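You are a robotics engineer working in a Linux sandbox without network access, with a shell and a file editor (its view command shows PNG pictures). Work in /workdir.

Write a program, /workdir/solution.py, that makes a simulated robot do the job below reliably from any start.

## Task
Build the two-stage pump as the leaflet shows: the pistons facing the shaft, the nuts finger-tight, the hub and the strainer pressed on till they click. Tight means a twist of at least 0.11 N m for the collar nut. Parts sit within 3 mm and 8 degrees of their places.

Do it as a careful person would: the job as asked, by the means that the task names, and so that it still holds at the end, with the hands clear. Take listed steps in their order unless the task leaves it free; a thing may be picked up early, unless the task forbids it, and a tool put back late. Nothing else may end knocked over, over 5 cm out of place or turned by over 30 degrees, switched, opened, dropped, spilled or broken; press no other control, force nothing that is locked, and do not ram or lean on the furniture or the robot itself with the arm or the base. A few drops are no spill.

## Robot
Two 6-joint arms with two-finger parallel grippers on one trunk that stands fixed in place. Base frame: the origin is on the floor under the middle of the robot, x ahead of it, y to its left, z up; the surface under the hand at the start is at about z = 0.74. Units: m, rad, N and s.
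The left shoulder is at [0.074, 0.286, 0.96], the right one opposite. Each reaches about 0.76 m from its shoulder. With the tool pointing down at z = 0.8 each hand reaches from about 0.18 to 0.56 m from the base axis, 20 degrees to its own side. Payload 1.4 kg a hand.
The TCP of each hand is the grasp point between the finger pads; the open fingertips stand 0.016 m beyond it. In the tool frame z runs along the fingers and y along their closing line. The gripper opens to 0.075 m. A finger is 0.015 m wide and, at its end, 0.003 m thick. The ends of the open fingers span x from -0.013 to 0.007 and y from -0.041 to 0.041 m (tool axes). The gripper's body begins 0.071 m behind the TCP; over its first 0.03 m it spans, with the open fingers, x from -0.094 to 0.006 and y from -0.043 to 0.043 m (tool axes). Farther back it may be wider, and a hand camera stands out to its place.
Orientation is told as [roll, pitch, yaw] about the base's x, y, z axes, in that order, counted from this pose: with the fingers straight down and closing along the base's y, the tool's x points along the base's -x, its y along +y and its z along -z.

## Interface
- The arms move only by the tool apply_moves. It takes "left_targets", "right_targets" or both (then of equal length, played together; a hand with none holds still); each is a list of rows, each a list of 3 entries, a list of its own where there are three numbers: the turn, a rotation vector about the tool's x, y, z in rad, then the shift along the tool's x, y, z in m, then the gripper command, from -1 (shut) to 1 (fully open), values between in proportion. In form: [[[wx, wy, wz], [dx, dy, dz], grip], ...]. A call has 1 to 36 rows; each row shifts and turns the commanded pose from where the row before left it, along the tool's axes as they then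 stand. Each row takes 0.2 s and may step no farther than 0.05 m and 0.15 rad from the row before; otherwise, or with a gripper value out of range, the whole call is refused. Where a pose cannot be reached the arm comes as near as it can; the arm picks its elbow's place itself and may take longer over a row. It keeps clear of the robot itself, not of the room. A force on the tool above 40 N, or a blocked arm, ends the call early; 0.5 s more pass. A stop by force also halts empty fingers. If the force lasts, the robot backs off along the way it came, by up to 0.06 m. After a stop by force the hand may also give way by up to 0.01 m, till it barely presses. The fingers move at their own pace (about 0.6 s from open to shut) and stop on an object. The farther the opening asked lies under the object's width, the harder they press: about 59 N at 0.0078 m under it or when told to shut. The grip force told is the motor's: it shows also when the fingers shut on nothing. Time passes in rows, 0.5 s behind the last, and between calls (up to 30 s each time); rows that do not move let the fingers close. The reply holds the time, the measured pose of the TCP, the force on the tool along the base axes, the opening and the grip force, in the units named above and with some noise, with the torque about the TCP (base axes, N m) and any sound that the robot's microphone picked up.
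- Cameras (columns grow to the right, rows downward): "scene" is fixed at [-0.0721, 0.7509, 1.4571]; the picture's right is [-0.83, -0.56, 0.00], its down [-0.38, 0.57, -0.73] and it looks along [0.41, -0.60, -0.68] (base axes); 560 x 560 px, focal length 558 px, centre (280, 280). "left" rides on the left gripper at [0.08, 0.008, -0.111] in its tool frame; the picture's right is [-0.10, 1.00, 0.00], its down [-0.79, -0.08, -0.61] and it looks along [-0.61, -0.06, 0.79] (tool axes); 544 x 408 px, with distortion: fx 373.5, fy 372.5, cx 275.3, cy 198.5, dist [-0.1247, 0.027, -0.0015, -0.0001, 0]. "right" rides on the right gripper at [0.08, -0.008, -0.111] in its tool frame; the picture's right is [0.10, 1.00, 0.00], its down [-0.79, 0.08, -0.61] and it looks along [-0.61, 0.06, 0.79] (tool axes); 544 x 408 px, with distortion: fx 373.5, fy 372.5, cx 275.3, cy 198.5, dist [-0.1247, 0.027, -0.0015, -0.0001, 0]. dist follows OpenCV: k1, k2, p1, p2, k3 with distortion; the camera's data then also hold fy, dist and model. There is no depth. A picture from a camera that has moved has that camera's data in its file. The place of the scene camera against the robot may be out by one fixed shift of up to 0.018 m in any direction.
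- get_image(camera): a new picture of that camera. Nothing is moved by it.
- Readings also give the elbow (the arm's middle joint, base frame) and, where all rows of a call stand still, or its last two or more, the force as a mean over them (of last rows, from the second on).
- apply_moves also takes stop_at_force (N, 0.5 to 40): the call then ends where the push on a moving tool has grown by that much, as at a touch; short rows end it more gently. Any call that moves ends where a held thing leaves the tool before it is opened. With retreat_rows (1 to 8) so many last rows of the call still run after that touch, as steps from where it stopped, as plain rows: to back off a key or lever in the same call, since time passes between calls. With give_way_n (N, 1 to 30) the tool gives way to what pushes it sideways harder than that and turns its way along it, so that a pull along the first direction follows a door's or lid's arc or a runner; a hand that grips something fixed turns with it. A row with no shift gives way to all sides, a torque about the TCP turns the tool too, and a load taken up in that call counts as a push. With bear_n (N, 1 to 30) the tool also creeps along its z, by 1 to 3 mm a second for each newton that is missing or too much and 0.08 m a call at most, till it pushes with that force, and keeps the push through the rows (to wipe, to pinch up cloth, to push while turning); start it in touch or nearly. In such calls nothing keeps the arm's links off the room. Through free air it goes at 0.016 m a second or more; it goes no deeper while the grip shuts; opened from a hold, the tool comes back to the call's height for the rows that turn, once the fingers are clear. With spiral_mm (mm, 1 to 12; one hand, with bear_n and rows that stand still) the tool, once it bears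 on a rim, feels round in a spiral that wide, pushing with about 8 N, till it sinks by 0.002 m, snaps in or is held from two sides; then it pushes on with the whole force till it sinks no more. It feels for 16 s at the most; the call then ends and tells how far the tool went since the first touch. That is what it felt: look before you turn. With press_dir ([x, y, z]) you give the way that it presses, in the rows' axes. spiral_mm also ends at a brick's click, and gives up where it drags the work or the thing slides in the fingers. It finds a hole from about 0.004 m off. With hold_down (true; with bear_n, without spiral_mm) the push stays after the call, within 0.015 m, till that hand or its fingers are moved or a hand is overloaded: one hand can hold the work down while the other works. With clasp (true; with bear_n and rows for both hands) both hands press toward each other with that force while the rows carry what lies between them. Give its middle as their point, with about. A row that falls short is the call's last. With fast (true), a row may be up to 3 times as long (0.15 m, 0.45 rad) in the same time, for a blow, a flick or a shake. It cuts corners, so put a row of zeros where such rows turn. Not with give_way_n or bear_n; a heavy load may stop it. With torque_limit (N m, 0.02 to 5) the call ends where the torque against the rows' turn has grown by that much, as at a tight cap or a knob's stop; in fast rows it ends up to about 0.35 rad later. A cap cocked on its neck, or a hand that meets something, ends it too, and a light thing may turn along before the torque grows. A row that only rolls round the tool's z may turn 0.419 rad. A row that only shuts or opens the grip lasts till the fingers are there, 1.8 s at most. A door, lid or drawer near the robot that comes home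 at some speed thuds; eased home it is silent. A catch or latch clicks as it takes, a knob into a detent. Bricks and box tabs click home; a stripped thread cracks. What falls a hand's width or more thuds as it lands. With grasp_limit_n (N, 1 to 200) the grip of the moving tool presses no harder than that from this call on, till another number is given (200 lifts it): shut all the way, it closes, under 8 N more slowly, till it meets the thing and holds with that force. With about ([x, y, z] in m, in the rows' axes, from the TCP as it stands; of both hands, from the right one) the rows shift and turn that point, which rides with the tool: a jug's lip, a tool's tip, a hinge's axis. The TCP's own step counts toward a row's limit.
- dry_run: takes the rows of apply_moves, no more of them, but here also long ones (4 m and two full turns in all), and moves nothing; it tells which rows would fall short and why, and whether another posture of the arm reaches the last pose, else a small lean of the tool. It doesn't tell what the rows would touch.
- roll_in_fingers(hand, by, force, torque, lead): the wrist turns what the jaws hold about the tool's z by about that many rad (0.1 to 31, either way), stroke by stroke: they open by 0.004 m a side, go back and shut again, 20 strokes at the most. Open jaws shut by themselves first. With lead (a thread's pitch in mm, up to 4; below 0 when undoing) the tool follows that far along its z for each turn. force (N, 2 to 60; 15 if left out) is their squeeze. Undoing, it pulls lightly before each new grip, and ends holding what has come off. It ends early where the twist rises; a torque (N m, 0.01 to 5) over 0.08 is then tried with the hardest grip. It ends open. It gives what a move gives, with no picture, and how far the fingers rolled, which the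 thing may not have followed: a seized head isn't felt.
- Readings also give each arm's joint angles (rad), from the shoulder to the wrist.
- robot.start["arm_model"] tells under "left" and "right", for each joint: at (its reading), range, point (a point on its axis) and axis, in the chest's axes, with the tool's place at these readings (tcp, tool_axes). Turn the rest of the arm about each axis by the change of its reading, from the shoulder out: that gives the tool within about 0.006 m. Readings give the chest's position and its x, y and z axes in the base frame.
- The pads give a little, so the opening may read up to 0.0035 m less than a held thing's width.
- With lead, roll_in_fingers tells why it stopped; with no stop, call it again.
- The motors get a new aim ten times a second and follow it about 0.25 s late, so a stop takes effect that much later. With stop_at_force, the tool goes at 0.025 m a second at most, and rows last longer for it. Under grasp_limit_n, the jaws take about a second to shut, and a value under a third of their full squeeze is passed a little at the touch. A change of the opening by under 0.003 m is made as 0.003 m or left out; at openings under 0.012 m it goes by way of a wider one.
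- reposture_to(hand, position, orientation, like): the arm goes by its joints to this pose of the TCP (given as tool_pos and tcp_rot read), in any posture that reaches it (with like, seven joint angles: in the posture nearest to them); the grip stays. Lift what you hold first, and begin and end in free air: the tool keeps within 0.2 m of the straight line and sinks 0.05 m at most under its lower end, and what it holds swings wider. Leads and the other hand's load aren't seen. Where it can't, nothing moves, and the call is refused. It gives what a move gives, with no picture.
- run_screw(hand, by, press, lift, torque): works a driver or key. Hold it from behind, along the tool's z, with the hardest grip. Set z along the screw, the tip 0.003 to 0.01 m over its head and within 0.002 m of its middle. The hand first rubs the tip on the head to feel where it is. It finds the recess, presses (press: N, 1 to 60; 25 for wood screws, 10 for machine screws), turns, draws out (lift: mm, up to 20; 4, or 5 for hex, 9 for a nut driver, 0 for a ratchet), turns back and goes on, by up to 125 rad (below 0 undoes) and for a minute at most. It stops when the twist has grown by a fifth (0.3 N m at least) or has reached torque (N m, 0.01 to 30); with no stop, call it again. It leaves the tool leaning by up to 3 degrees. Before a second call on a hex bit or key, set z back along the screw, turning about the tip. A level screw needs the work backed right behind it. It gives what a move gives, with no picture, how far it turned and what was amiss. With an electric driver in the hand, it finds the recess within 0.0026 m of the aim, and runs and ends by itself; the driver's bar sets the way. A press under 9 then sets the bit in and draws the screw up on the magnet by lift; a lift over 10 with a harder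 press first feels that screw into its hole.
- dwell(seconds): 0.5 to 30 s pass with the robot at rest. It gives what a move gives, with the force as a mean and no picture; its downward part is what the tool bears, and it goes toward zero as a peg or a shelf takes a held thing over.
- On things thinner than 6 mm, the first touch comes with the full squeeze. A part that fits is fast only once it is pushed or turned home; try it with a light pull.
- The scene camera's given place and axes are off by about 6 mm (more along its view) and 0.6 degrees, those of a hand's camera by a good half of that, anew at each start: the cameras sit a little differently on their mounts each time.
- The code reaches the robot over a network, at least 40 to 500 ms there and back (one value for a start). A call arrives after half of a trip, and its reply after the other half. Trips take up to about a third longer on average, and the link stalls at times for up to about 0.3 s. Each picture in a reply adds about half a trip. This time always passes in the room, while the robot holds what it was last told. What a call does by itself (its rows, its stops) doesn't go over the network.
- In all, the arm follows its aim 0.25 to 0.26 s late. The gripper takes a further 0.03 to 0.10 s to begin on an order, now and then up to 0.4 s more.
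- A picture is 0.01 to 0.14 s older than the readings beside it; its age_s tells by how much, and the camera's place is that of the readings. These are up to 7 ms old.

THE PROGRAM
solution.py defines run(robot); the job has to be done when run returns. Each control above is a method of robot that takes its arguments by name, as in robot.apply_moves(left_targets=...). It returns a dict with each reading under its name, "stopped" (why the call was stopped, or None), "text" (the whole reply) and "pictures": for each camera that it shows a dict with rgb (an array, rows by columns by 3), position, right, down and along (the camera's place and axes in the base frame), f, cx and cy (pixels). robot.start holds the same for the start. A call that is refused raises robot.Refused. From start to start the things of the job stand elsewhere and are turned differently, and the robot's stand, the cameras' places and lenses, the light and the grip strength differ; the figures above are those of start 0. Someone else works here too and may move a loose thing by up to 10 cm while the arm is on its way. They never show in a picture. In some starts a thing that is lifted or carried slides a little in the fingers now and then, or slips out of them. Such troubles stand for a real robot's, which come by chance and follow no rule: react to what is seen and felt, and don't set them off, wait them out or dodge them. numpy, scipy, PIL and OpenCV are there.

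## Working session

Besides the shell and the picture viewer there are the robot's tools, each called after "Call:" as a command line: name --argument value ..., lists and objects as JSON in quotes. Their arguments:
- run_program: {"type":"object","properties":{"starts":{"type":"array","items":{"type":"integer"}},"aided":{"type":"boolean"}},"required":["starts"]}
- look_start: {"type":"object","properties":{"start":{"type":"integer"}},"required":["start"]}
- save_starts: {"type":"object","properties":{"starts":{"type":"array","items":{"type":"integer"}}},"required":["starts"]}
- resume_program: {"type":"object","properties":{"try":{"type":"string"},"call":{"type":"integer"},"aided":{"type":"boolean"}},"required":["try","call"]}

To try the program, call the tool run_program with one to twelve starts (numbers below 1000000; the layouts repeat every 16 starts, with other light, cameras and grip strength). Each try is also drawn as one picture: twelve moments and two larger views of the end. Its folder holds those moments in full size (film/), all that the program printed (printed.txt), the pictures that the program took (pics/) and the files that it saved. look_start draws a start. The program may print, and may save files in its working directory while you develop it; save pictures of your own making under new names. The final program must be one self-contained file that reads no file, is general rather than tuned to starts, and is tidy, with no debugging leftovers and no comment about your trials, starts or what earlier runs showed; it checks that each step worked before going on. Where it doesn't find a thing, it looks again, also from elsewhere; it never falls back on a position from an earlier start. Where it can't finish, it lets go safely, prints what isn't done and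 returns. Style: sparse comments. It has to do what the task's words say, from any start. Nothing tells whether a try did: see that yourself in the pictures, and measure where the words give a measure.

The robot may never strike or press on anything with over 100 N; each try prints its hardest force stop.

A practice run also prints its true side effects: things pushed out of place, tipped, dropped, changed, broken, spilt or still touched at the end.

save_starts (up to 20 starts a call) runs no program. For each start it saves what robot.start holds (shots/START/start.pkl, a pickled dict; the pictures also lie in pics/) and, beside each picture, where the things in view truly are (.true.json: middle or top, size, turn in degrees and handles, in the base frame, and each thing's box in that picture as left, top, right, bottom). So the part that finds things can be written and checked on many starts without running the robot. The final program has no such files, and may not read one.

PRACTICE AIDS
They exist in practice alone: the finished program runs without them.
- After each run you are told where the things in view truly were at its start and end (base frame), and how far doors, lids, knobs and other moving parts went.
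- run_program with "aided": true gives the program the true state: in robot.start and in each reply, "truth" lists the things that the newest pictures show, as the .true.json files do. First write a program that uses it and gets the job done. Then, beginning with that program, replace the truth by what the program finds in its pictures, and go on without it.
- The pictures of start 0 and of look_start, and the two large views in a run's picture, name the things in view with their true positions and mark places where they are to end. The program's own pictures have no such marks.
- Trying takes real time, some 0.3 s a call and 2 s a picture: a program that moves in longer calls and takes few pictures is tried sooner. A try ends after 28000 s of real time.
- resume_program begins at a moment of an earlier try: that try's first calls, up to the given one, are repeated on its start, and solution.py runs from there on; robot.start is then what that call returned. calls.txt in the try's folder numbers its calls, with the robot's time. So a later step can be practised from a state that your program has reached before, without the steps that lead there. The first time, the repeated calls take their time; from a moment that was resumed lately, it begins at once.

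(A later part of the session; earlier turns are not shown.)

```bash
cd /workdir && cat src/30_chain* && cat src/00_base*
```

```text
# ---------------------------------------------------------------- kinematics

DOWN = np.diag([-1.0, 1.0, -1.0])
JOINTS = [0, 1, 3, 4, 5, 6]
HAND_CORNERS = np.array([(x, y * side, z) for x, y, z in ((88, 0, -124), (0, 42, 0), (0, 53, -53), (-83, 54, -67))
                         for side in (1, -1)]) * MM


def read_pose(reply, side):
    return frame(reply[side + "_tool_pos"], Rotation.from_euler("xyz", reply[side + "_tcp_rot"]).as_matrix() @ DOWN)


def gaps(goals, poses):
    """Shifts and turns, in the outer axes, that take each pose to its goal."""
    turns = goals[:, :3, :3] @ poses[:, :3, :3].transpose(0, 2, 1)
    return np.c_[goals[:, :3, 3] - poses[:, :3, 3], Rotation.from_matrix(turns).as_rotvec()]


def trunk_gaps(readings):
    """How far the hand's corners stay beside and above the trunk's plate, and off the shoulders."""
    x, y, z = np.moveaxis(HAND_CORNERS @ readings[:, :3, :3].transpose(0, 2, 1) + readings[:, None, :3, 3], -1, 0)
    return np.maximum(x - 0.172, np.abs(y) - 0.451), z - 0.877, np.hypot(x - 0.06, np.abs(y) - 0.3) - 0.068


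class Chain:
    """An arm's joints, and how the true tool lies off its readings (joint offsets, sag, base and tool)."""
    PRIOR = np.r_[[0.05] * 6, [0.04] * 4, [0.015, 0.015, 0.008], [0.02] * 3, [0.003] * 3, [0.015] * 3]

    def __init__(self, start, side):
        model = start["arm_model"][side]
        chest = frame(start["chest position"], Rotation.from_matrix(np.array(start["chest axes"]).T).as_matrix())
        self.at, self.range = np.array(model["at"])[JOINTS], np.array(model["range"])[JOINTS]
        self.points = carry(chest, np.array(model["point"])[JOINTS])
        self.axes = unit(np.array(model["axis"])[JOINTS]) @ chest[:3, :3].T
        self.home = chest @ frame(model["tcp"], Rotation.from_matrix(np.array(model["tool_axes"]).T).as_matrix())
        self.screws = np.zeros((6, 4, 4))
        for screw, axis, point in zip(self.screws, self.axes, self.points):
            screw[:3, :3], screw[:3, 3] = np.cross(axis, -np.eye(3)), np.cross(point, axis)
        self.shoulder = np.r_[self.points[0, :2], self.points[1, 2]]
        self.range[2, 0] = 0.45
        self.sightings = []
        self.adopt(np.zeros(len(self.PRIOR)))

    def adopt(self, errors):
        self.errors = errors
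        self.base = frame(self.shoulder) @ twist(errors[10:16]) @ frame(-self.shoulder)
        self.tool = twist(errors[16:])

    def nominal(self, joints):
        """Tool poses, Jacobians and the joints' places for rows of joint angles."""
        pose, axes, points = np.broadcast_to(np.eye(4), (len(joints), 4, 4)), [], []
        for k, screw in enumerate(self.screws):
            axes.append(pose[:, :3, :3] @ self.axes[k])
            points.append(pose[:, :3, :3] @ self.points[k] + pose[:, :3, 3])
            angle = (joints[:, k] - self.at[k])[:, None, None]
            pose = pose @ (np.eye(4) + np.sin(angle) * screw + (1 - np.cos(angle)) * (screw @ screw))
        pose, axes, points = pose @ self.home, np.stack(axes, 1), np.stack(points, 1)
        jacobian = np.concatenate([np.cross(axes, pose[:, None, :3, 3] - points), axes], 2).transpose(0, 2, 1)
        return pose, jacobian, points

    def _bend(self, jacobian):
        return self.errors[:6] + np.pad(self.errors[6:10] * jacobian[:, 2, 1:5], ((0, 0), (1, 1)))

    def warp(self, joints):
        """The frames that turn tool readings at these joint angles into true poses."""
        pose, jacobian, _ = self.nominal(joints)
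        return self.base @ self.nominal(joints + self._bend(jacobian))[0] @ np.linalg.inv(pose)

    def true(self, reading, joints):
        return self.warp(joints[None])[0] @ reading @ self.tool

    def reading(self, pose, joints):
        return inv(self.warp(joints[None])[0]) @ pose @ inv(self.tool)

    def solve(self, poses, near=None):
        """Joint angles for true tool poses, and how far (rad) each stays from the limits; below 0 if out of reach."""
        goals = inv(self.base) @ np.array(poses).reshape(-1, 4, 4) @ inv(self.tool)
        if near is None:
            away = goals[:, :2, 3] - 0.08 * goals[:, :2, 2] + 0.043 * -goals[:, :2, 0] - self.shoulder[:2]
            heading = np.arctan2(away[:, 1], away[:, 0])
            spin = wrap(np.arctan2(-goals[:, 0, 1], goals[:, 1, 1]) - heading)
            joints = np.tile([0, 0.7, 1.3, 0.9, 1.57, 0], (len(goals), 1))
            joints[:, 0], joints[:, 5] = heading * self.axes[0, 2], spin * np.sign(self.axes[5, 2])
        else:
            joints = np.broadcast_to(near, (len(goals), 6)) + self.errors[:6]
        for _ in range(14):
            pose, jacobian, _ = self.nominal(joints)
            gap, across = gaps(goals, pose), jacobian.transpose(0, 2, 1)
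            if np.abs(gap).max(initial=0) < 1e-5:
                break
            step = np.linalg.solve(across @ jacobian + 2e-5 * np.eye(6), across @ gap[..., None])[..., 0]
            joints = joints + step / np.maximum(1, np.abs(step).max(1, keepdims=True) / 0.45)
        joints = joints - self._bend(jacobian)
        room = np.minimum(joints - self.range[:, 0], self.range[:, 1] - joints).min(1) - 0.1
        beside, above, off = trunk_gaps(self.nominal(joints)[0])
        room = np.minimum(room, 8 * np.minimum(np.maximum(beside, above), off).min(1) + 0.04)
        return joints, np.where(np.abs(gap).max(1) < 3e-4, room, -1.0)

    def learn(self, joints, reading, pose, info):
        """Adds a true tool pose seen in a picture and fits the errors anew."""
        cover = np.linalg.inv(info + np.diag([50.0] * 3 + [10.0] * 3) ** 2) + np.diag([4e-4] * 3 + [2e-3] * 3) ** 2
        self.sightings.append((joints, reading, pose, np.linalg.cholesky(np.linalg.inv(cover)).T))
        self._refit()

    def rebase(self, move):
        self.sightings = [(joints, reading, move @ pose, scale) for joints, reading, pose, scale in self.sightings]
        self.errors[10:16] = untwist(frame(-self.shoulder) @ move @ self.base @ frame(self.shoulder))
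        self._refit()

    def _refit(self):
        joints, readings, poses, scales = (np.array(column) for column in zip(*self.sightings))

        def misses(errors):
            self.adopt(errors)
            return np.einsum("ijk,ik->ij", scales, gaps(poses, self.warp(joints) @ readings @ self.tool))

        errors = self.errors
        for _ in range(3):
            miss = misses(errors)
            weight = np.repeat(1 / (1 + (miss ** 2).sum(1) / 25), 6)
            slope = np.array([(miss - misses(errors + 1e-5 * axis)).ravel() * 1e5 for axis in np.eye(len(errors))])
            normal = (slope * weight) @ slope.T + np.diag(self.PRIOR ** -2)
            errors = errors + np.linalg.solve(normal, (slope * weight) @ miss.ravel() - errors / self.PRIOR ** 2)
        self.adopt(errors)
"""Assembles the two-stage pump of the leaflet with two arms and their hand cameras."""
import contextlib
import copy
import functools
import math

import cv2
import numpy as np
from scipy.ndimage import binary_erosion, maximum_filter1d
from scipy.spatial import ConvexHull
from scipy.spatial.transform import Rotation

MM = 1e-3
DEG = math.pi / 180
X, Y, Z = np.eye(3)
TABLE = 0.74
LEVEL = 6 * DEG


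class Trouble(Exception):
    """Something went wrong in a step that may be tried again."""


class Failure(Exception):
    """The job can't go on."""


# ---------------------------------------------------------------- rigid frames

def rot(vector):
    return cv2.Rodrigues(np.array(vector, float))[0]


def rotvec(matrix):
    return Rotation.from_matrix(matrix[:3, :3]).as_rotvec()


def frame(position=(0, 0, 0), rotation=None):
    result = np.eye(4)
    result[:3, 3] = position
    if rotation is not None:
        result[:3, :3] = rotation
    return result


def flat(x=0.0, y=0.0, z=0.0, yaw=0.0):
    return frame((x, y, z), rot(Z * yaw))


def twist(vector):
    return frame(vector[:3], rot(vector[3:]))


def untwist(pose):
    return np.r_[pose[:3, 3], rotvec(pose)]


def inv(pose):
    return frame(-pose[:3, :3].T @ pose[:3, 3], pose[:3, :3].T)


def carry(pose, points):
    return np.asarray(points) @ pose[:3, :3].T + pose[:3, 3]


def shifted(pose, vector):
    return frame(pose[:3, 3] + vector, pose[:3, :3])


def turned(pose, vector, about=None):
    about = pose[:3, 3] if about is None else about
    return frame(about, rot(vector)) @ frame(-about) @ pose


def yaw_of(pose):
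    return math.atan2(pose[1, 0], pose[0, 0])


def tilt_of(pose):
    return math.acos(np.clip(pose[2, 2], -1, 1))


def righted(pose, tilt=0.0):
    """The pose's rotation, turned the shortest way till its z axis has that tilt."""
    axis = np.cross(Z, pose[:3, 2]) if tilt_of(pose) < 2.8 else np.cross(pose[:3, 1], pose[:3, 2]) * [1, 1, 0]
    return rot(unit(axis) * (tilt - tilt_of(pose))) @ pose[:3, :3]


def wrap(angle, period=2 * math.pi):
    return (angle + period / 2) % period - period / 2


def norm(vector):
    return np.linalg.norm(vector, axis=-1)


def unit(vector):
    return vector / np.maximum(norm(vector)[..., None], 1e-12)


def turns(step):
    return np.arange(0, 360, step) * DEG


def polar(radius, angle):
    return np.stack([radius * np.cos(angle), radius * np.sin(angle)], -1)
```

```bash
cd /workdir && cat src/75_handle.py
```

```text
# ---------------------------------------------------------------- taking, setting down and fitting one part

def squash(tool, middle, share):
    """How rubber gives way between the fingers."""
    about = frame(middle, tool[:3, :3])
    return about @ np.diag([1 + share / 2, 1 - share, 1, 1]) @ inv(about)


class Handler:
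    def __init__(self, survey, planner):
        self.survey, self.planner, self.scene, self.arms = survey, planner, survey.scene, survey.arms

    def see_part(self, arm, view, part, spread):
        """Fits a resting part and tells whether it may still be there; its error in height is put down to the arm."""
        others = self.survey.nearby(arm, view, [part])
        if view.clear(carry(part.pose, part.kind.crown), others).mean() < 0.3:
            note("  hidden")  #dbg
            return True
        fit = refit(view, part.kind, part.pose, others, spread)
        note("  part", fit.quality, fit.weakest, fit.count, fit.state * 1e3)  #dbg
        show(view, "part", [(view, part.kind.shape, fit.move @ part.pose, others)])  #dbg
        if fit.quality < 0.33 - glare(part.kind, not part.upright) / 2 or fit.count < 40:
            return False
        upright, part.pose = part.upright, fit.move @ part.pose
        if part.kind is PLATE:
            spin_plate(view, part, others)
        if upright:
            part.pose = shifted(part.pose, -Z * fit.state[2])
            arm.offset = frame(-Z * fit.state[2]) @ arm.offset
        return True

    def see_held(self, arm, view, loose=False, needed=True):
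        """Fits the part in the fingers, where it may have slid."""
        part, kind, pose = arm.load, arm.load.kind, view.tool @ arm.hold
        axis = pose[:3, 2]
        across = unit(np.cross(view.tool[:3, 1], axis))
        about = frame(carry(view.tool, Z * 0.01), np.c_[across, np.cross(axis, across), axis])
        others, spin, fits = self.survey.nearby(arm, view, [part]), 2 if kind.period else 0, []
        for share in (0, 0.04, 0.08) if kind is SPIDER else (0,):
            sights = [(view, kind.shape, squash(view.tool, carry(pose, kind.shape.middle), share) @ pose, others)]
            fits.append((Fit(sights, about, sizes((1.2, 0.4, 1.2), (0.3, 0.8, spin)), (5, 3, 2)), sights))
        note("  squash", [pair[0].quality for pair in fits]) if kind is SPIDER else 0  #dbg
        fit, sights = max(fits, key=lambda pair: pair[0].quality)
        slid = best_fit(sights, about, sizes((2.5, 0.4, 2.5), (0.3, 0.8, spin)), (5, 3, 2), scatter(sizes((1.5, 0, 2), 0), 6))
        sigma = sizes((3, 2, 3), (15, 5, 8)) if loose else sizes((3, 0.5, 4), (0.5, 6, 2 * spin))
        wide = best_fit(sights, about, sigma, (10, 6, 3, 2), scatter(sigma, 24 if loose or fit.quality < 0.4 else 4))
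        note("  held", fit.quality, fit.count, fit.state * 1e3, "slid", slid.quality, "wide", wide.quality, wide.state * 1e3)  #dbg
        for other in (slid, wide):
            if other.quality > fit.quality + 0.04 + (0.004 if loose else 0.012) * norm(other.state[3:5]) / DEG:
                fit = other
        part.pose = fit.move @ pose
        if kind is PLATE:
            part.pose = Fit([(view, PLATE_HOLES, part.pose, others + [(PLATE_BOSS, part.pose)])], part.pose,
                            sizes(0, (0, 0, 2)), (5, 3, 2)).move @ part.pose
        show(view, "held", [(view, kind.shape, part.pose, others)])  #dbg
        if fit.quality > 0.25:
            arm.hold = inv(view.tool) @ part.pose
        elif needed:
            raise Trouble(f"the {kind.name} isn't seen in the hand")
        return fit.quality > 0.25

    def see_fitted(self, arm, view, part):
        """Follows a fitted part, which may lean and turn in its play."""
        kind, others = part.kind, self.survey.nearby(arm, view, [part])
        if kind is SHAFT and not self.scene.fitted(ECCENTRIC):
            spin_shaft(view, part, others)
        sigma = sizes(0.3, (0.7, 0.7, 4 if kind.period else 0))
        starts = [sizes(0, (0, 0, turn)) for turn in ((0, 9, -9, 18) if kind in (IDLER, HUB) else (0,))]
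        if kind is NUT:
            sigma = sizes((0.3, 0.3, 4), (0, 0, 20))
            starts = [sizes((0, 0, drop), (0, 0, turn)) for drop in (0, -2.5) for turn in (0, 20, -20)]
        fit = best_fit([(view, kind.shape, part.pose, others)], part.pose, sigma, (6, 3, 2), starts)
        note("  fitted", kind.name, fit.quality, fit.count, fit.state * 1e3, untwist(inv(self.scene.pump) @ fit.move @ part.pose) * 1e3)  #dbg
        show(view, "fitted", [(view, kind.shape, fit.move @ part.pose, others)])  #dbg
        if kind is NUT and fit.quality < 0.5 and self.askew(view, part, others, fit.quality):
            return False
        if fit.quality > 0.3:
            part.pose = fit.move @ part.pose
        return fit.quality > 0.3

    def askew(self, view, nut, others, square):
        """Tells whether a nut only hangs on its stud's tip, and then counts it as loose again."""
        tip = frame(np.r_[nut.pose[:2, 3], self.scene.on_pump(z=95)[2, 3]])
        pose = flat(*tip[:2, 3], tip[2, 3] - 2.5 * MM)
        starts = [untwist(frame(rotation=rot(np.r_[polar(tilt * DEG, way), 0]) @ rot(Z * spin * DEG)))
                  for tilt in (9, 26) for way in turns(45) for spin in (-15, 15)]
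        fit = best_fit([(view, NUT.shape, pose, others)], tip, sizes(1.5, (25, 25, 30)), (8, 5, 3, 2), starts)
        middle = carry(inv(pose) @ fit.move @ pose, NUT.shape.middle)
        note("  askew", fit.quality, middle * 1e3, tilt_of(fit.move @ pose) / DEG)  #dbg
        if fit.quality > max(square + 0.12, 0.42) and norm(middle[:2]) > 1.6 * MM:
            nut.pose, nut.fitted = fit.move @ pose, False
            self.scene.sort_out()
        return not nut.fitted

    def approach(self, plan):
        """Looks at the part from above; tells whether the plan still holds."""
        arm, part, scene = plan.arm, plan.part, self.scene
        relief, pose, opening = scene.relief(), part.pose @ plan.grasp.pose, plan.grasp.opening + 0.03
        self.survey.make_way(arm, relief)
        least = max(relief.rise(pose[None], hand_cloud(min(opening, SPAN)), MARGIN)[0], 0) + HEADROOM
        above = [shifted(pose, Z * height) for height in np.linspace(max(least + 0.007, 0.045), least, 5)]
        arm.travel(above[np.argmax(np.minimum(arm.chain.solve(above)[1], -0.02))], relief, opening)
        view = arm.look()
        self.survey.locate(arm, view)
        seen = take_stock(view, scene, close=True)
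        show(view, "stock", [(view, *other.solid, ()) for other in scene.loose()])  #dbg
        note("  seen", [other.kind.name for other in seen], gaps((part.pose @ plan.grasp.pose)[None], pose[None])[0] * 1e3)  #dbg
        if part not in scene.parts or part not in seen and not self.see_part(arm, view, part, 5):
            part.belief *= part in seen
            scene.sort_out()
            self.survey.search(part.kind, part.middle)
            return False
        cost = pose_costs(arm, part.kind, part.pose[None], [plan.grasp], scene.relief([part]))[0, 0]
        moved = gaps((part.pose @ plan.grasp.pose)[None], pose[None])[0]
        return cost < plan.cost + 0.8 and norm(moved[:3]) < 0.02 and norm(moved[3:]) < 0.25

    def hover(self, arm, part, grasp):
        """Brings the fingertips just over the part and looks at it closely; gives the pose of the grasp."""
        pose = part.pose @ grasp.pose
        arm.failures.append(pose)
        height = max(self.scene.relief().rise(pose[None], hand_cloud(grasp.opening), 8)[0], 0) + 5 * MM
        arm.grip = grip_for(grasp.opening)
        arm.nudge(shifted(pose, Z * height))
        for _ in range(2):
            if not self.see_part(arm, arm.look(), part, 2.5):
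                raise Trouble(f"the {part.kind.name} isn't where it was")
            pose = part.pose @ grasp.pose
            far = norm(arm.gap(pose)[:2]) > 4 * MM
            arm.settle(shifted(pose, Z * height), MM, 3)
            if not far:
                break
        return pose

    def grab(self, arm, part, grasp):
        pose = self.hover(arm, part, grasp)
        if arm.sink(pose) > 2.5 * MM:
            raise Trouble(f"the fingers meet something by the {part.kind.name}")
        hold, squeeze = inv(arm.pose) @ part.pose, 6 if part.kind is SPIDER else 200
        hold[1, 3] = inv(grasp.pose)[1, 3]
        tips_over = grasp.skew and abs((grasp.slant @ hold)[1, 3]) < 6 * MM
        arm.shut(min(squeeze, 8) if tips_over else squeeze)
        note("  closed", arm.opening * 1e3, grasp.width * 1e3, grasp.skew * 1e3, untwist(inv(arm.pose) @ part.pose @ grasp.pose) * 1e3, arm.force)  #dbg
        under, over = (8 if part.kind is SPIDER else 6) * MM, grasp.skew + (3 if part.upright else 5.5) * MM
        if not max(grasp.width - under, 1.5 * MM) < arm.opening < grasp.width + over:
            arm.open(grasp.opening)
            self.withdraw(arm, part)
            self.survey.review(part)
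            raise Trouble(f"the fingers miss the {part.kind.name}")
        arm.take(part, hold, grasp)
        arm.shift(Z * 0.012)
        if arm.squeeze < squeeze:
            arm.shut(squeeze)
            note("  squeezed", arm.opening * 1e3)  #dbg
        arm.check_load()
        if grasp.skew and arm.opening < grasp.width + grasp.skew / 2 - MM:
            arm.hold = grasp.slant @ hold
        self.see_held(arm, arm.look(), loose=grasp.price > 0.9)
        arm.failures.pop()

    def drag(self, arm, part, hook, way):
        arm.sink(shifted(self.hover(arm, part, hook), Z * 4 * MM), MM)
        arm.press(3, 0.008)
        start = arm.pose
        arm.press(2, aims=between(arm.aim, shifted(arm.aim, way), 0.006))
        note("  dragged", way * 1e3, (arm.pose - start)[:3, 3] * 1e3, (start - part.pose @ hook.pose)[:3, 3] * 1e3, arm.force, sounds(arm))  #dbg
        part.pose, part.range = shifted(part.pose, (arm.pose - start)[:3, 3] * [1, 1, 0]), 0.3
        self.scene.sort_out()
        arm.relax()
        self.withdraw(arm, part)

    @staticmethod
    def withdraw(arm, part):
        rise = Relief([carry(part.pose, part.kind.skin)]).rise(arm.pose[None], arm.cloud(), 8)[0]
        arm.rise(max(rise, 0) + 8 * MM)

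    def release(self, arm):
        part = arm.load
        arm.relax()
        part.pose = arm.pose @ arm.hold
        arm.open(arm.passing)
        arm.load = None
        self.withdraw(arm, part)

    def set_down(self, arm, goal):
        part, relief = arm.load, self.scene.relief([arm.load])
        arm.travel(shifted(goal, Z * 0.015) @ inv(arm.hold), relief)
        seen = self.see_held(arm, arm.look(), needed=False)
        arm.settle(shifted(goal, Z * 0.008) @ inv(arm.hold), 2 * MM)
        arm.press(4, 0.014)
        arm.check_load()
        note("  down", self.height(arm, goal) * 1e3)  #dbg
        self.release(arm)
        part.pose = shifted(goal, (part.pose[:3, 3] - goal[:3, 3]) * [1, 1, 0])
        part.belief, part.range, part.spins = 5.0, 0.3, 0.0
        self.scene.sort_out()
        if not (seen and part.upright):
            self.doubt(part)

    def doubt(self, part):
        """Notes that a part may have rolled on since it was let go."""
        part.belief = 0.9
        self.scene.astray.add(part.kind)
        self.scene.sort_out()

    def let_go(self, arm):
        """Lowers what the arm holds onto whatever is under it."""
        part = arm.load
        for _ in range(2):
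            arm.press(4, 0.08)
        self.release(arm)
        self.doubt(part)

    def put_aside(self, arm, seat=None):
        """Sets down what the arm holds, upright if it can."""
        part, planner = arm.load, self.planner
        plan = seat and seat.kind is part.kind and planner.place(arm, *planner.stages(part, seat))
        plan = plan or planner.place(arm, *planner.stands(part))
        plan = plan or planner.place(arm, *planner.stands(part, tilt_of(arm.pose @ arm.hold)))
        if plan:
            self.set_down(arm, plan.goal)
        else:
            self.let_go(arm)

    def fetch(self, seat, parts=None):
        """Ends with a part held so that it can go to the seat. Given parts are only stood where that is easy."""
        for _ in range(10):
            if not self.scene.loose(seat.kind):
                self.survey.search(seat.kind, self.scene.pump[:3, 3])
            loose = self.scene.loose(seat.kind)
            in_the_way = [part for part in loose if self.scene.by_pump(part, 0.07)]
            if not (plan := self.planner.choose(seat, parts or in_the_way or loose, not parts)):
                self.survey.review((parts or in_the_way or loose)[0])
                raise Trouble(f"no way is found to take the {seat.kind.name}")
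            arm, part, way = plan.arm, plan.part, (plan.goal - plan.part.pose)[:3, 3]
            note(part.kind.name, arm.side, plan.cost, plan.final, "tool", (part.pose @ plan.grasp.pose)[2, :2] / -DEG, part.middle, plan.grasp.width * 1e3)  #dbg
            if not self.approach(plan):
                if parts and part not in self.scene.parts:
                    return None
                continue
            if not plan.grasp.width:
                self.drag(arm, part, plan.grasp, way)
                continue
            self.grab(arm, part, plan.grasp)
            direct = plan.final and self.planner.place(arm, seat.goals, leeway=seat.leeway)
            if direct:
                return direct
            planned = not plan.final and self.planner.place(arm, plan.goal[None])
            if planned and planned.cost < plan.cost:
                self.set_down(arm, plan.goal)
            else:
                self.put_aside(arm, seat)
            if parts and part in parts and part.upright:
                return None
        raise Trouble(f"the {seat.kind.name} can't be taken")

    @staticmethod
    def height(arm, goal):
        return (arm.pose @ arm.hold)[2, 3] - goal[2, 3] + max(arm.force[2], 0) / RIGIDITY

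    def sight(self, arm, seat):
        """Sees pump, held part and seat anew; gives the goal."""
        arm.check_load()
        view = arm.look()
        self.survey.locate(arm, view)
        self.see_held(arm, view)
        if seat.kind is SHAFT:
            spin_shaft(view, arm.load, self.survey.nearby(arm, view, [arm.load]))
            arm.hold = inv(view.tool) @ arm.load.pose
            self.see_held(arm, view)
        if seat.anchor:
            before = seat.anchor.pose
            self.see_fitted(arm, view, seat.anchor)
            seat.follow(seat.anchor.pose @ inv(before))
        return seat.nearest(arm.load.pose)

    def align(self, arm, seat, height, within):
        """Brings the held part over its seat, by what the camera sees of both."""
        for _ in range(3):
            goal = self.sight(arm, seat)
            gap = gaps(shifted(goal, Z * height)[None], (arm.pose @ arm.hold)[None])[0]
            note("  align", gap * 1e3)  #dbg
            if norm(gap[:2]) < within and norm(gap[3:]) < 25 * within:
                break
            arm.settle(shifted(goal, Z * height) @ inv(arm.hold), 0.7 * within, 4)
            if norm(gap[:2]) < 2 * within and norm(gap[3:]) < 50 * within:
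                break
        return goal

    def lower(self, arm, goal, short):
        """Presses lightly for as long as the part sinks; tells whether it has come near enough to the goal."""
        before = np.inf
        while before - 1.5 * MM > (height := self.height(arm, goal)) > short + 2.5 * MM:
            before = height
            arm.press(6, height)
            arm.check_load()
            note("  press", self.height(arm, goal) * 1e3, gaps(goal[None], (arm.pose @ arm.hold)[None])[0] * 1e3, arm.force, sounds(arm))  #dbg
        return height <= short + 2.5 * MM

    def mesh(self, arm, seat, goal):
        """Twists the shaft to and fro on the idler's teeth; failing that, the seat is turned for the next try."""
        arm.press(6, aims=[turned(arm.aim, Z * angle, goal[:3, 3]) for angle in np.r_[0:16:4, 16:-16:-4, -16:1:4] * DEG])
        note("  mesh", self.height(arm, goal) * 1e3, arm.force, sounds(arm))  #dbg
        if self.lower(arm, goal, seat.short):
            return True
        seat.goals = seat.goals @ flat(yaw=SHAFT.period / 4)
        return False

    def insert(self, arm, seat, goal):
        """Lowers the held part till it bears on its seat; gives the goal."""
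        part, relief = arm.load, self.scene.relief([arm.load])
        height = max(relief.rise(goal[None], part.kind.cloud, 4)[0], seat.mouth) + 7 * MM
        arm.travel(shifted(goal, Z * height) @ inv(arm.hold), relief)
        goal, height = self.align(arm, seat, height, 1.2 * MM), seat.mouth + 3 * MM
        arm.sink(shifted(goal, Z * height) @ inv(arm.hold))
        for attempt in range(4):
            height = max(height, self.height(arm, goal))
            goal = self.align(arm, seat, height, 0.5 * MM)
            if self.lower(arm, goal, seat.short):
                return goal
            if part.kind is SHAFT and self.mesh(arm, seat, goal):
                return goal
            arm.press(8 + 3 * attempt, spiral_mm=2 + attempt)
            note("  spiral", self.height(arm, goal) * 1e3, arm.force, sounds(arm))  #dbg
            if self.lower(arm, goal, seat.short):
                return goal
            height = self.height(arm, goal) + 3 * MM
            arm.relax()
            arm.shift(Z * 4 * MM)
        raise Trouble(f"the {part.kind.name} doesn't go into its place")

    def push(self, part, width, force):
        """Pushes a fitted part home with the fingertips `width` apart; gives the arm that did."""
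        top, others = part.kind.height / MM, self.scene.relief([part])
        grasps = [grasp for pitch in PITCHES for grasp in Grip(width, top, top + 8, slack=0).grasps(turns(15), pitch * DEG)]
        poses, plans = part.pose @ poses_of(grasps), []
        for arm in self.arms:
            cost = pose_costs(arm, part.kind, part.pose[None], grasps, others)[0] + 0.3 * norm(gaps(poses, arm.pose[None]))
            plans.append(Plan(cost.min(), arm, part, grasps[cost.argmin()], poses[cost.argmin()]))
        if not (plan := cheapest(plans)):
            raise Failure(f"no hand has room to push the {part.kind.name} home")
        arm, relief, above = plan.arm, self.scene.relief(), shifted(plan.goal, Z * 0.012)
        self.survey.make_way(arm, relief)
        arm.travel(above, relief, width * MM)
        self.survey.locate(arm, arm.look())
        arm.settle(above, MM, 3)
        arm.press(force, 0.012)
        height = max(arm.force[2], 0) / RIGIDITY - arm.gap(plan.goal)[2]
        note("  pushed", height * 1e3, arm.force, sounds(arm))  #dbg
        arm.relax()
        arm.rise(0.015)
        if height > 2.5 * MM:
            raise Trouble(f"the {part.kind.name} isn't home")
        return arm

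    def inspect(self, part, arm):
        """Looks at a fitted part, from elsewhere if need be; tells whether it has stayed in its place."""
        survey, relief = self.survey, self.scene.relief()
        rise = max(relief.rise(arm.aim[None], hand_cloud(SPAN), 6)[0] + 5 * MM, 0)
        arm.travel(shifted(arm.aim, Z * rise), relief, SPAN)
        for yaw in (None, 0, 50, -50):
            if view := arm.look() if yaw is None else survey.peek(arm, part.middle, yaw, 0.91):
                survey.locate(arm, view)
                if self.see_fitted(arm, view, part) or not part.fitted:
                    return part.fitted
        self.scene.lose(part)
        survey.search(part.kind, part.middle)
        return False

    def recover(self):
        """Frees the hands after a mishap."""
        for arm in self.arms:
            part = arm.load
            if part and arm.holding:
                self.put_aside(arm)
            elif part:
                arm.load, part.pose = None, arm.pose @ arm.hold
                self.scene.lose(part)
                arm.rise(0.05)
                self.survey.search(part.kind, part.middle)
            rise = self.scene.relief().rise(arm.pose[None], arm.cloud(), MARGIN)[0]
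            if rise > 0:
                arm.rise(rise + HEADROOM)
```

```bash
cd /workdir && cat src/80_job.py src/25_parts.py
```

```text
# ---------------------------------------------------------------- the leaflet's steps

STEPS = [IDLER, SHAFT, PLATE, ECCENTRIC, PISTON, PISTON, PISTON, CARRIER, NUT, NUT, NUT,
         BEARING, SPACER, HUB, STRAINER, SPIDER]
SNAPPING = (HUB, STRAINER)
PUSHES = {BEARING: (22, 12), SPIDER: (8, 14), HUB: (22, 30), STRAINER: (12, 30)}  # fingertips' span (mm), force (N)


class Job:
    def __init__(self, robot):
        self.arms = [Arm(robot, side) for side in ("left", "right")]
        self.scene = Scene()
        self.survey = Survey(self.arms, self.scene)
        self.planner = Planner(self.arms, self.scene)
        self.handler = Handler(self.survey, self.planner)
        self.done, self.placed, self.spanner, self.considered = 0, None, None, []
        self.mishaps = (Trouble, robot.Refused, ValueError, IndexError, cv2.error)

    def persist(self, action, *arguments):
        """Runs an action, and again after each mishap."""
        for _ in range(8):
            try:
                self.handler.recover()
                return action(*arguments)
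            except self.mishaps as trouble:
                print(f"Trying again: {trouble}.")
                note("TROUBLE", trouble, "" if isinstance(trouble, Trouble) else __import__("traceback").format_exc())  #dbg
                reason = trouble
        raise Failure(reason)

    def seat(self, kind):
        on, fitted = self.scene.on_pump, self.scene.fitted
        if kind is IDLER:
            return Seat(kind, [on(0, -30, 21, yaw) for yaw in turns(30)], 15)
        if kind is SHAFT:
            mesh = 18 * DEG - yaw_of(inv(self.scene.pump) @ fitted(IDLER)[0].pose)
            return Seat(kind, [on(0, 0, 21, mesh + yaw) for yaw in turns(36)], 15, anchor=fitted(IDLER)[0])
        if kind is PLATE:
            return Seat(kind, [on(0, 0, 45.8)], 49.4)
        shaft = (fitted(SHAFT) + [Part(SHAFT, on(z=21))])[0]
        if kind is ECCENTRIC:
            return Seat(kind, [shaft.pose @ flat(1.5 * MM, 0, 42.6 * MM, yaw) for yaw in turns(36)], 13, anchor=shaft)
        if kind is PISTON:
            angle = STUDS[::-1][len(fitted(kind))]
            return Seat(kind, [on(*polar(STUD_RING, angle), 52.8, angle)], 42.4, 0.3)
        if kind is CARRIER:
            return Seat(kind, [on(0, 0, 78.7, yaw) for yaw in turns(120)], 17)
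        if kind is NUT:
            angle = STUDS[::-1][len(fitted(kind))]
            return Seat(kind, [on(*polar(STUD_RING, angle), 86, yaw) for yaw in turns(15)], 9, 6)
        if kind is STRAINER:
            return Seat(kind, [on(-88, 0, 32.6, yaw) for yaw in turns(15)], 13, 6)
        if kind is SPIDER:
            hub = (fitted(HUB) + [Part(HUB, on(z=107))])[0]
            return Seat(kind, [hub.pose @ flat(0, 0, 13 * MM, yaw) for yaw in turns(60)], 12, 5, 5, hub)
        level, *travel = {BEARING: (65.3, 22.6, 10, 9), SPACER: (76.2, 11.5), HUB: (86, 14, 6)}[kind]
        return Seat(kind, [shaft.pose @ flat(0, 0, level * MM, yaw) for yaw in turns(15)], *travel, anchor=shaft)

    def gather(self):
        """Fetches the parts that the growing pump would shut in; each is considered once."""
        while parts := [part for part in self.scene.loose() if part not in self.considered]:
            self.considered.append(parts[0])
            with contextlib.suppress(Failure):
                self.persist(self.bring_near, parts[0])

    def bring_near(self, part):
        if part in self.scene.loose() and self.planner.shut_in(part):
            note("GATHER", part.kind.name)  #dbg
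            self.handler.fetch(self.seat(part.kind), [part])

    def notches(self, arm, poses):
        """By how many notches the hand can turn the held nut clockwise from each of the poses."""
        places = np.array([pose @ flat(yaw=-k * NOTCH) for pose in poses for k in range(1, 9)])
        cost = pose_costs(arm, NUT, places, [Grasp(inv(arm.hold), 0.013, 0.021)], self.scene.relief([arm.load]))
        return np.cumprod(cost.reshape(-1, 8) < 6, 1).sum(1)

    def start_thread(self, arm, seat, start):
        """Sets the nut on its stud and turns it as far as the hand easily goes; gives its pose once it holds."""
        handler = self.handler
        for _ in range(3):
            if plan := self.planner.place(arm, seat.goals, -0.4 * np.minimum(self.notches(arm, seat.goals), 6)):
                start = plan.goal
            goal = handler.insert(arm, seat, start)
            slide = gaps(goal[None], (arm.pose @ arm.hold)[None])[0, :3] * [1, 1, 0]
            if norm(slide) > 2.5 * MM:
                arm.shift(slide)
                arm.press(6, 0.003)
                note("  slid", handler.height(arm, goal) * 1e3, gaps(goal[None], (arm.pose @ arm.hold)[None])[0] * 1e3, arm.force)  #dbg
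            if count := self.notches(arm, [arm.pose @ arm.hold])[0]:
                arm.move([turned(arm.aim, -Z * (k + 1) * NOTCH, goal[:3, 3]) for k in range(count)], torque_limit=TIGHT)
            pose = flat(*goal[:2, 3], goal[2, 3] + handler.height(arm, goal), yaw_of(arm.pose @ arm.hold))
            if arm.tug():
                return pose
            arm.rise(0.012)
            arm.check_load()
            handler.see_held(arm, arm.look(), loose=True)
        raise Trouble("the nut doesn't take the thread")

    def install(self, kind):
        """Puts a part in its place; gives it and the arm that did."""
        handler, seat = self.handler, self.seat(kind)
        plan = handler.fetch(seat)
        arm, part = plan.arm, plan.part
        arm.heard = ""
        goal = (self.start_thread if kind is NUT else handler.insert)(arm, seat, plan.goal)
        for force in (28, 30, 30) if kind in SNAPPING else () if kind is NUT else (10,):
            arm.press(force, 0.01 * (kind in SNAPPING))
            note("  home", handler.height(arm, goal) * 1e3, arm.force, sounds(arm))  #dbg
            if arm.clicked:
                break
        handler.release(arm)
        part.pose, part.fitted = goal, True
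        self.scene.astray.clear()
        self.scene.sort_out()
        return part, arm

    def step(self, kind):
        """Fits one part; after a mishap it goes on from where things stand."""
        handler = self.handler
        if not (self.placed and self.placed[0].fitted and handler.inspect(*self.placed)):
            self.placed = self.install(kind)
            self.spanner = Spanner(handler, self.placed[0], self.scene.on_pump(z=86)[2, 3]) if kind is NUT else None
        part, arm = self.placed
        if kind is NUT:
            self.spanner.tighten()
        else:
            if kind in PUSHES and not (kind in SNAPPING and arm.clicked):
                arm = handler.push(part, *PUSHES[kind])
            if not handler.inspect(part, arm):
                raise Trouble(f"the {kind.name} isn't in its place")
        self.done, self.placed = self.done + 1, None

    def build(self):
        self.survey.calibrate()
        self.survey.find_parts()
        for kind in STEPS:
            self.gather()
            self.persist(self.step, kind)

    def clear_off(self):
        """Lets go of everything and takes both hands away from the work."""
        for arm in self.arms:
            for way in (self.handler.put_aside, self.handler.let_go):
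                if arm.load and arm.holding:
                    with contextlib.suppress(*self.mishaps):
                        way(arm)
            arm.load = None
        for arm in self.arms:
            for relief in [self.survey.cover()] + ([self.scene.relief()] if self.scene.parts else []):
                with contextlib.suppress(*self.mishaps):
                    self.survey.park(arm, relief)


def run(robot):
    job = Job(robot)
    job = dbg_start(job)  #dbg
    try:
        job.build()
        print("The pump is built.")
    except (Failure, *job.mishaps) as reason:
        print(f"Stopped: {reason}. Not done: {', '.join(kind.name for kind in STEPS[job.done:])}.")
    finally:
        job.clear_off()
# ---------------------------------------------------------------- the parts and the hand (mm)

WARM, GREY = 8, 9
STUDS = [90 * DEG, 210 * DEG, 330 * DEG]
STUD_RING = 47


def rod(radius, z0, z1, chamfer, colour=None, **options):
    return [Prism(circle(radius), z0, z1 - chamfer, **options),
            Prism(circle(radius - chamfer), z1 - chamfer - 0.1, z1, colour, rims=(0, 1), sides=0)]


def gear():
    flank = [(10.5, 2.3), (15, 1.7), (17.6, 0.8)]
    tooth = [(radius, -width) for radius, width in flank] + flank[::-1]
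    teeth = np.vstack([spun(tooth, k * math.pi / 5) for k in range(10)])
    return [Prism(circle(5.9), 0, 11, rims=(0.5, 0)), Prism(teeth, 9.7, 23.4, GREY, rims=(0.5, 1), sides=0.4)]


def ridge(angle, radii, levels):
    """A radial jaw or leg; each level is its height and its half widths at the two radii."""
    points = [(radius, side * width, z) for z, *widths in levels for radius, width in zip(radii, widths)
              for side in (1, -1)]
    return Wedge(np.array(points) @ rot(Z * angle).T)


def housing():
    pieces = [Prism(box(-85, 85, -100, 100), 0, 10, GREY, rims=(0.4, 1)),
              Prism(box(-112, -80, -29.5, 29.5), 0, 10, GREY, rims=(0.4, 1)),
              Prism(around(circle(62), circle(19.2, (-87.6, 0))), 9, 45.8, GREY, rims=(0, 1)),
              hole(circle(7.2, (-88, 0)), 20, 45.8, rims=(0, 1))]
    for centre in ((0, 0), (0, -30)):
        pieces += [hole(circle(18.3, centre), 31.7, 45.8, rims=(0.5, 1)), hole(circle(6.4, centre), 15, 31.7, rims=(0, 1))]
    pieces += [Prism(circle(3.5, polar(STUD_RING, angle)), 30, 95.2) for angle in STUDS]
    for side in (1, -1):
        pieces += [Prism(circle(6.5, (74.1 * side, y)), 9, 12.6, rims=(0, 0.5), sides=0) for y in (89.1, -89.1)]
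        pieces.append(Prism(box(-12.3, 12.3, *sorted([50 * side, 84 * side])), 9, 26.5, rims=(0, 1)))
    return pieces


def shaft():
    return gear() + [Prism(circle(11.3), 20, 41.6), Prism(circle(9.6, (1.5, 0)), 35, 55.3),
                     Prism(circle(7.45), 50, 87.6, GREY)] + rod(6, 80, 100, 1.5, GREY)


def port_plate():
    pieces = [Prism(circle(58), 0, 7, GREY, rims=(0.5, 1)), Prism(circle(18.4), 7, 17.6, WARM),
              hole(circle(11.8), 0, 17.6, rims=(0.5, 1)), hole(circle(6.45, (0, -30)), 0, 7, rims=(0.5, 1))]
    for angle in STUDS:
        pieces += [hole(circle(4.45, polar(STUD_RING, angle)), 0, 7, rims=(0.5, 1)),
                   Prism(circle(1.7, polar(37, angle)), 7, 12.5, rims=(0.3, 0.3), sides=0.3)]
    return pieces


def plate_holes():
    return [Prism(circle(6.45, (0, -30)), 5, 7, rims=(0, 1), sides=0)] + [
        Prism(circle(4.45, polar(STUD_RING, angle)), 5, 7, rims=(0, 1), sides=0) for angle in STUDS]


def bearing(outer, seal, race, bore, height, colour):
    return [Prism(circle(outer), 0, height, GREY, rims=(0.5, 1)),
            Prism(circle(seal), height - 1, height, colour, rims=(0, 1), sides=0),
            Prism(circle(race), height - 1, height, rims=(0, 1), sides=0), hole(circle(bore), 0, height, rims=(0.3, 1))]


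def piston():
    across = rot(Y * math.pi / 2)
    return [Prism(box(-15, 12, -12, 12), 0, 25.7, GREY),
            Prism(circle(6), -24.7, -14.5, pose=frame((0, 0, 17), across), rims=(1, 0.3)),
            Prism(hexagon(12), 11.5, 14.4, pose=frame((0, 0, 14.4), across), rims=(0.6, 1)),
            hole(circle(4.4), 0, 25.7), hole(circle(2.4, (-10, 0)), 0, 25.7)]


def carrier():
    ends = [polar(STUD_RING, angle) for angle in STUDS]
    return [Prism(around(*[circle(12.6, end) for end in ends]), 0, 7.4, WARM, rims=(0.7, 1)),
            Prism(circle(21.4), 7.4, 19, WARM, rims=(0.5, 1)), hole(circle(17.85), 7.5, 19, rims=(0.4, 1)),
            hole(circle(10.5), 0, 7.5, rims=(1, 0.5))] + [hole(circle(4.45, end), 0, 7.4) for end in ends]


def nut():
    return [Prism(circle(9), 0, 1.6, WARM), Prism(hexagon(13.2, turn=30 * DEG), 1.6, 16, WARM, rims=(0.3, 1), sides=0.6),
            hole(circle(4.1), 0, 16)]


def hub():
    jaws = [ridge(k * 120 * DEG, (11, 19.7), [(12.5, 3.5, 6), (22.5, 3.5, 6), (25, 1.9, 3.4)]) for k in range(3)]
    return [Prism(circle(20), 0, 13, GREY, rims=(0.6, 1)), hole(circle(6.2), 0, 13)] + jaws


def spider():
    levels = [(0, 1, 2.1), (1.8, 1.9, 3.3), (9.2, 1.9, 3.3), (11, 1, 2.1)]
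    return [Prism(circle(10.3), 0, 10.3, WARM, rims=(0.5, 1))] + [
        ridge((30 + k * 60) * DEG, (9.3, 20), levels) for k in range(6)]


def strainer():
    return [Prism(circle(7), 0, 15, GREY), Prism(circle(18), 13.2, 16.1), Prism(circle(17.1), 16, 50, GREY),
            Prism(circle(18), 49.3, 52, GREY)]


def gear_board():
    corners = [circle(8, (x, y)) for x in (-97, 97) for y in (-27, 27)]
    return [Prism(around(*corners), 0, 20, GREY, rims=(0.5, 1))] + [hole(circle(6.3, (x, 0)), 0, 20, rims=(0, 1))
                                                                    for x in (-70, 0, 70)]


def finger(side):
    """A finger, with y counted from its inner face."""
    def level(z, front, back, inner, outer, outer_back):
        return [(front, side * inner, z), (front, side * outer, z), (back, side * inner, z), (back, side * outer_back, z)]

    knee = level(-11.9, 6.1, -29, 0.8, 7.65, 3.8)
    return [Wedge(level(14.5, 6.2, -5.6, 0, 2.9, 2.9) + knee), Wedge(knee + level(-50, 7.4, -62.9, 4.05, 22, 7))]
```

```bash
cd /workdir && cat src/70_survey.py
```

```text
# ---------------------------------------------------------------- looking around

def heading_of(arm, point):
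    away = np.asarray(point)[:2] - arm.chain.shoulder[:2]
    return math.atan2(away[1], away[0])


def gaze(arm, point, height, rotation):
    """The tool pose at that height from which the camera sees the point beside the fingertips."""
    ray, eye = rotation @ [-0.42, 0, 0.91], rotation @ arm.mount[:3, 3]
    return frame(point - ray * (point[2] - height - eye[2]) / ray[2] - eye, rotation)


def leaning(heading, yaw, outward, sideways=0.0):
    return rot(Z * heading) @ rot([sideways, -outward, 0]) @ rot(Z * yaw) @ DOWN


def scan_for_pump(view):
    """Likely poses of the pump housing, the best first."""
    offsets = np.mgrid[-0.16:0.16:0.004, -0.2:0.2:0.004].reshape(2, -1).T
    found, layers = [], view.layers()
    for yaw in np.arange(-20, 21, 5) * DEG:
        pose = flat(0.45, 0.04, TABLE, yaw)
        _, points, _, normals, _ = (column[::4] for column in view.edges(HOUSING, pose))
        pixels = view.pixels(points + np.pad(offsets, ((0, 0), (0, 1)))[:, None])
        cell = np.clip(np.round(pixels), 0, np.array(view.rgb.shape[1::-1]) - 1).astype(int)
        score = (layers[layer_of(normals), cell[..., 1], cell[..., 0]] * view.shows(pixels)).mean(1)
        for _ in range(3):
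            k = score.argmax()
            found.append((score[k], shifted(pose, np.r_[offsets[k], 0])))
            score[norm(offsets - offsets[k]) < 0.015] = -1
    return [pose for _, pose in sorted(found, key=lambda pair: -pair[0])[:10]]


class Survey:
    """Finds the pump, measures both arms against it, and finds the parts."""

    def __init__(self, arms, scene):
        self.arms, self.scene, self.views, self.round = arms, scene, [], 0
        self.blanket = Relief([slab(0.1, 0.7, -0.7, 0.7, 0.86), slab(0.66, 0.9, -0.7, 0.7, 0.95),
                               slab(0.71, 0.9, -0.7, 0.7, 1.05)], scene.ground)

    def cover(self):
        """Heights that also clear the parts whose places aren't known."""
        return self.blanket if self.scene.pump is None else Relief(self.scene.skins(()), self.blanket)

    def park(self, arm, relief):
        heading = math.copysign(55 * DEG, arm.chain.shoulder[1])
        pose = frame(np.r_[arm.chain.shoulder[:2] + polar(0.27, heading), 0.96], leaning(heading, 0, 0.1))
        if norm(arm.pose[:3, 3] - pose[:3, 3]) > 0.03:
            arm.travel(pose, relief)

    def make_way(self, arm, relief):
        for other in self.arms:
            if other is not arm:
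                self.park(other, relief)

    def visit(self, arm, pose):
        """The view from a tool pose, or None if the arm can't get there."""
        for known in (False, True)[:1 + bool(self.scene.parts)]:
            with contextlib.suppress(Trouble):
                relief = self.scene.relief() if known else self.cover()
                self.make_way(arm, relief)
                arm.travel(pose, relief)
                return arm.look()
        return None

    def peek(self, arm, point, yaw, height, outward=0.0, sideways=0.0):
        poses = np.array([gaze(arm, point, height, leaning(heading_of(arm, point), yaw * DEG, outward + more, sideways))
                          for more in np.arange(0, 0.5, 0.05)])
        able = np.flatnonzero(arm.chain.solve(poses)[1] > 0.05)
        return self.visit(arm, poses[able[0]]) if len(able) else None

    def measure_camera(self, arm):
        views = [arm.look()]
        for width in (0.04, 0.015):
            arm.open(width)
            views.append(arm.look())
        quality = arm.find_mount(views)
        note("mount", arm.side, quality, untwist(inv(arm.told_mount) @ arm.mount) * 1e3)  #dbg
        arm.open(0)
        arm.sight = arm.look()

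    def first_sight(self, arm, view):
        """Fits the pump while the arm's errors are still unknown."""
        fits = []
        for pose in scan_for_pump(view):
            about = pose @ frame(Z * 0.03)
            fit = best_fit([(view, HOUSING, pose, ())], about, sizes(20, 4), (12, 8, 5, 3, 2), scatter(sizes(4, 3), 4), 0.55)
            fits.append((fit.quality, fit.move @ pose))
            if fit.quality > 0.55:
                break
        quality, pose = max(fits, key=lambda pair: pair[0])
        note("first sight", arm.side, quality, untwist(pose))  #dbg
        if quality < 0.47:
            return False
        if self.scene.pump is None:
            self.scene.pump = flat(*pose[:2, 3], TABLE, yaw_of(pose))
        fit = Fit([(view, HOUSING, pose, ())], frame(view.tool[:3, 3]), sizes(10, 3), (3, 2))
        arm.chain.learn(view.joints, view.reading, self.scene.pump @ inv(fit.move @ pose) @ view.tool, fit.info)
        return True

    def measure_arm(self, arm):
        rounds = [(0, 0.96, 0.15, 0), (-45, 0.89, 0.45, 0.1), (-90, 0.95, 0.1, -0.12), (-50, 0.9, -0.1, 0.12),
                  (-5, 0.89, 0.4, -0.12), (40, 0.97, 0.35, 0.15), (90, 0.9, 0.2, -0.05), (35, 0.9, 0.0, -0.12)]
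        for stance in rounds:
            view = self.peek(arm, np.r_[(0.45, 0.04) if self.scene.pump is None else self.scene.pump[:2, 3], 0.78], *stance)
            if not view:
                continue
            self.views.append(view)
            if not arm.chain.sightings:
                self.first_sight(arm, view)
                continue
            fit = best_fit([(view, HOUSING, self.scene.pump, ())], frame(view.tool[:3, 3]), sizes(10, 2),
                           (12, 8, 5, 3, 2), scatter(sizes(3, 1), 8), 0.55)
            note("pump", arm.side, fit.quality, fit.state * 1e3)  #dbg
            if fit.quality > 0.45:
                arm.adjust(view, fit)
        if len(arm.chain.sightings) < 4:
            raise Failure("the pump housing can't be found")

    def centre_on_robot(self):
        """Moves the pump in the model to where it leaves the shoulders at their given places."""
        given = np.array([arm.chain.shoulder for arm in self.arms])
        found = np.array([carry(arm.chain.base, arm.chain.shoulder) for arm in self.arms])
        turn = wrap(math.atan2(*np.diff(given, axis=0)[0, 1::-1]) - math.atan2(*np.diff(found, axis=0)[0, 1::-1]))
        move = flat(*given.mean(0)[:2], 0, turn) @ flat(*-found.mean(0)[:2])
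        self.scene.pump = move @ self.scene.pump
        for arm in self.arms:
            arm.chain.rebase(move)
            arm.offset = np.eye(4)

    def worth(self, view, spots):
        """How well a view shows each of the spots."""
        rays = view.pose[:3, 3] - spots
        seen = view.shows(view.pixels(spots + 0.02 * np.array([X, Y, -X, -Y, 2 * Z])[:, None])).all(0)
        seen &= view.clear(spots, [(HOUSING, self.scene.pump)])
        return seen * np.minimum(1, (0.31 / norm(rays)) ** 2 * unit(rays)[:, 2] / 0.8) * (norm(rays) < 0.4)

    def viewpoints(self, spots, need):
        """Arms and tool poses that show each of the spots as well as it needs."""
        options, worth = [], []
        for arm in self.arms:
            poses = np.array([frame(np.r_[arm.chain.shoulder[:2] + polar(radius, heading), 0.91],
                                    leaning(heading, yaw * DEG, outward))
                              for heading in (np.arange(-90, 91, 15) + 6 * self.round % 15) * DEG
                              for radius in (0.2, 0.27, 0.34, 0.41, 0.48)
                              for yaw in np.arange(-80, 81, 40) + 17 * self.round % 40 - 17 for outward in (-0.25, 0, 0.25)])
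            view = copy.copy(arm.sight)
            for pose in poses[(self.blanket.rise(poses, hand_cloud(0), MARGIN) < -0.01) & (strain(arm, poses) < 0.9)]:
                view.pose = pose @ arm.mount
                options.append((arm, pose))
                worth.append(self.worth(view, spots))
        worth, chosen = np.array(worth), []
        while (gain := np.minimum(worth, need).sum(1)).max() > 0.012 * len(spots):
            chosen.append(options[gain.argmax()])
            need = np.maximum(need - worth[gain.argmax()], 0)
            worth[gain.argmax()] = 0
        note("views", len(chosen), need.mean(), (need > 0.3).mean())  #dbg
        return sorted(chosen, key=lambda option: -heading_of(option[0], option[1][:, 3]) * option[0].chain.shoulder[1])

    def locate(self, arm, view, shift=3, turn=1):
        """Corrects the tool's pose by the pump, if the view shows enough of it."""
        scene = self.scene
        marks = [(HOUSING, scene.pump)] + [part.solid for kind in (PLATE, CARRIER) for part in scene.fitted(kind)]
        if not view.shows(view.pixels(carry(scene.pump, HOUSING.points[::20]))).mean() > 0.15:
            return False
        others = self.nearby(arm, view)
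        sights = [(view, shape, pose, [other for other in others if other[1] is not pose]) for shape, pose in marks]
        sigma = sizes(shift, turn)
        fit = best_fit(sights, frame(view.tool[:3, 3]), sigma, (9, 4, 2), scatter(sigma * 0.6, 4), 0.5)
        note("  pump", fit.quality, fit.count, fit.state * 1e3, fit.spread * 1e3)  #dbg
        found = fit.quality > 0.42 and fit.weakest > 0.25 and fit.count > 60
        if found:
            arm.adjust(view, fit)
        show(view, "pump", sights)  #dbg
        return found

    def nearby(self, arm, view, without=()):
        """The solids that may hide something in this arm's view."""
        held = [(arm.load.kind.shape, view.tool @ arm.hold)] if arm.load and arm.load not in without else []
        return held + [solid for solid in self.scene.solids([arm.load, *without])
                       if norm(solid[1][:2, 3] - view.tool[:2, 3]) < 0.16 + solid[0].radius]

    def tour(self, spots, need, done):
        """Looks over the spots till `done()` says that it is enough."""
        chosen = self.viewpoints(spots, need)
        self.round += 1
        for arm in sorted(self.arms, key=lambda arm: -sum(owner is arm for owner, _ in chosen)):
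            for pose in (pose for owner, pose in chosen if owner is arm and not done()):
                if view := self.visit(arm, pose):
                    self.locate(arm, view)
                    take_stock(view, self.scene)
                    show(view, "stock", [(view, *part.solid, ()) for part in self.scene.loose()])  #dbg
        return done()

    def spots(self, centre=(0.44, 0.03), span=(0.24, 0.53)):
        grid = np.mgrid[-span[0]:span[0]:0.025, -span[1]:span[1]:0.025].reshape(2, -1).T + centre
        grid = grid[np.array([self.scene.in_reach(spot) for spot in grid])]
        return np.c_[grid, self.scene.floor.heights[self.scene.floor.cells(grid)] + 0.012]

    def find_parts(self):
        scene, spots = self.scene, self.spots()
        need = np.full(len(spots), 0.75)
        while self.views:
            view = self.views.pop()
            view.arm.place(view)
            if len(self.views) % 2 and self.locate(view.arm, view):
                take_stock(view, scene)
                need = np.maximum(need - self.worth(view, spots) * 0.7, 0)
        for attempt in range(3):
            scene.astray = set(scene.missing() if attempt > 1 else ())
            if self.tour(spots, need, lambda: not scene.missing()):
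                break
            note("missing", [kind.name for kind in scene.missing()])  #dbg
            need = np.full(len(spots), 0.9)
        corners = carry(scene.pump, HOUSING.hull)[:, :2]
        scene.patch = ConvexHull(np.vstack([corners] + [part.middle[:2] for part in scene.parts])).equations

    def review(self, part):
        """Looks afresh at a part and what is around it."""
        spots = self.spots(part.middle[:2], (0.05, 0.05))
        for other in self.scene.loose():
            other.range = np.inf
        if len(spots):
            self.tour(spots, np.full(len(spots), 1.0), lambda: False)

    def search(self, kind, place):
        """Looks for a part that has gone: first around its last place, then everywhere."""
        def done():
            return kind not in self.scene.missing()

        self.scene.astray.add(kind)
        note("SEARCH", kind.name, place)  #dbg
        for spots in (self.spots(place[:2], (0.08, 0.08)), self.spots(place[:2], (0.15, 0.15)), self.spots(), self.spots()):
            if done() or len(spots) and self.tour(spots, np.full(len(spots), 1.3), done):
                return
        if not self.scene.loose(kind):
            raise Failure(f"no {kind.name} can be found")

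    def calibrate(self):
        for arm in self.arms:
            self.park(arm, self.blanket)
            self.measure_camera(arm)
        for arm in self.arms:
            self.measure_arm(arm)
        for _ in range(3):
            self.centre_on_robot()
        self.scene.sort_out()
        note("pump at", untwist(self.scene.pump), [arm.chain.errors * 1e3 for arm in self.arms])  #dbg
```

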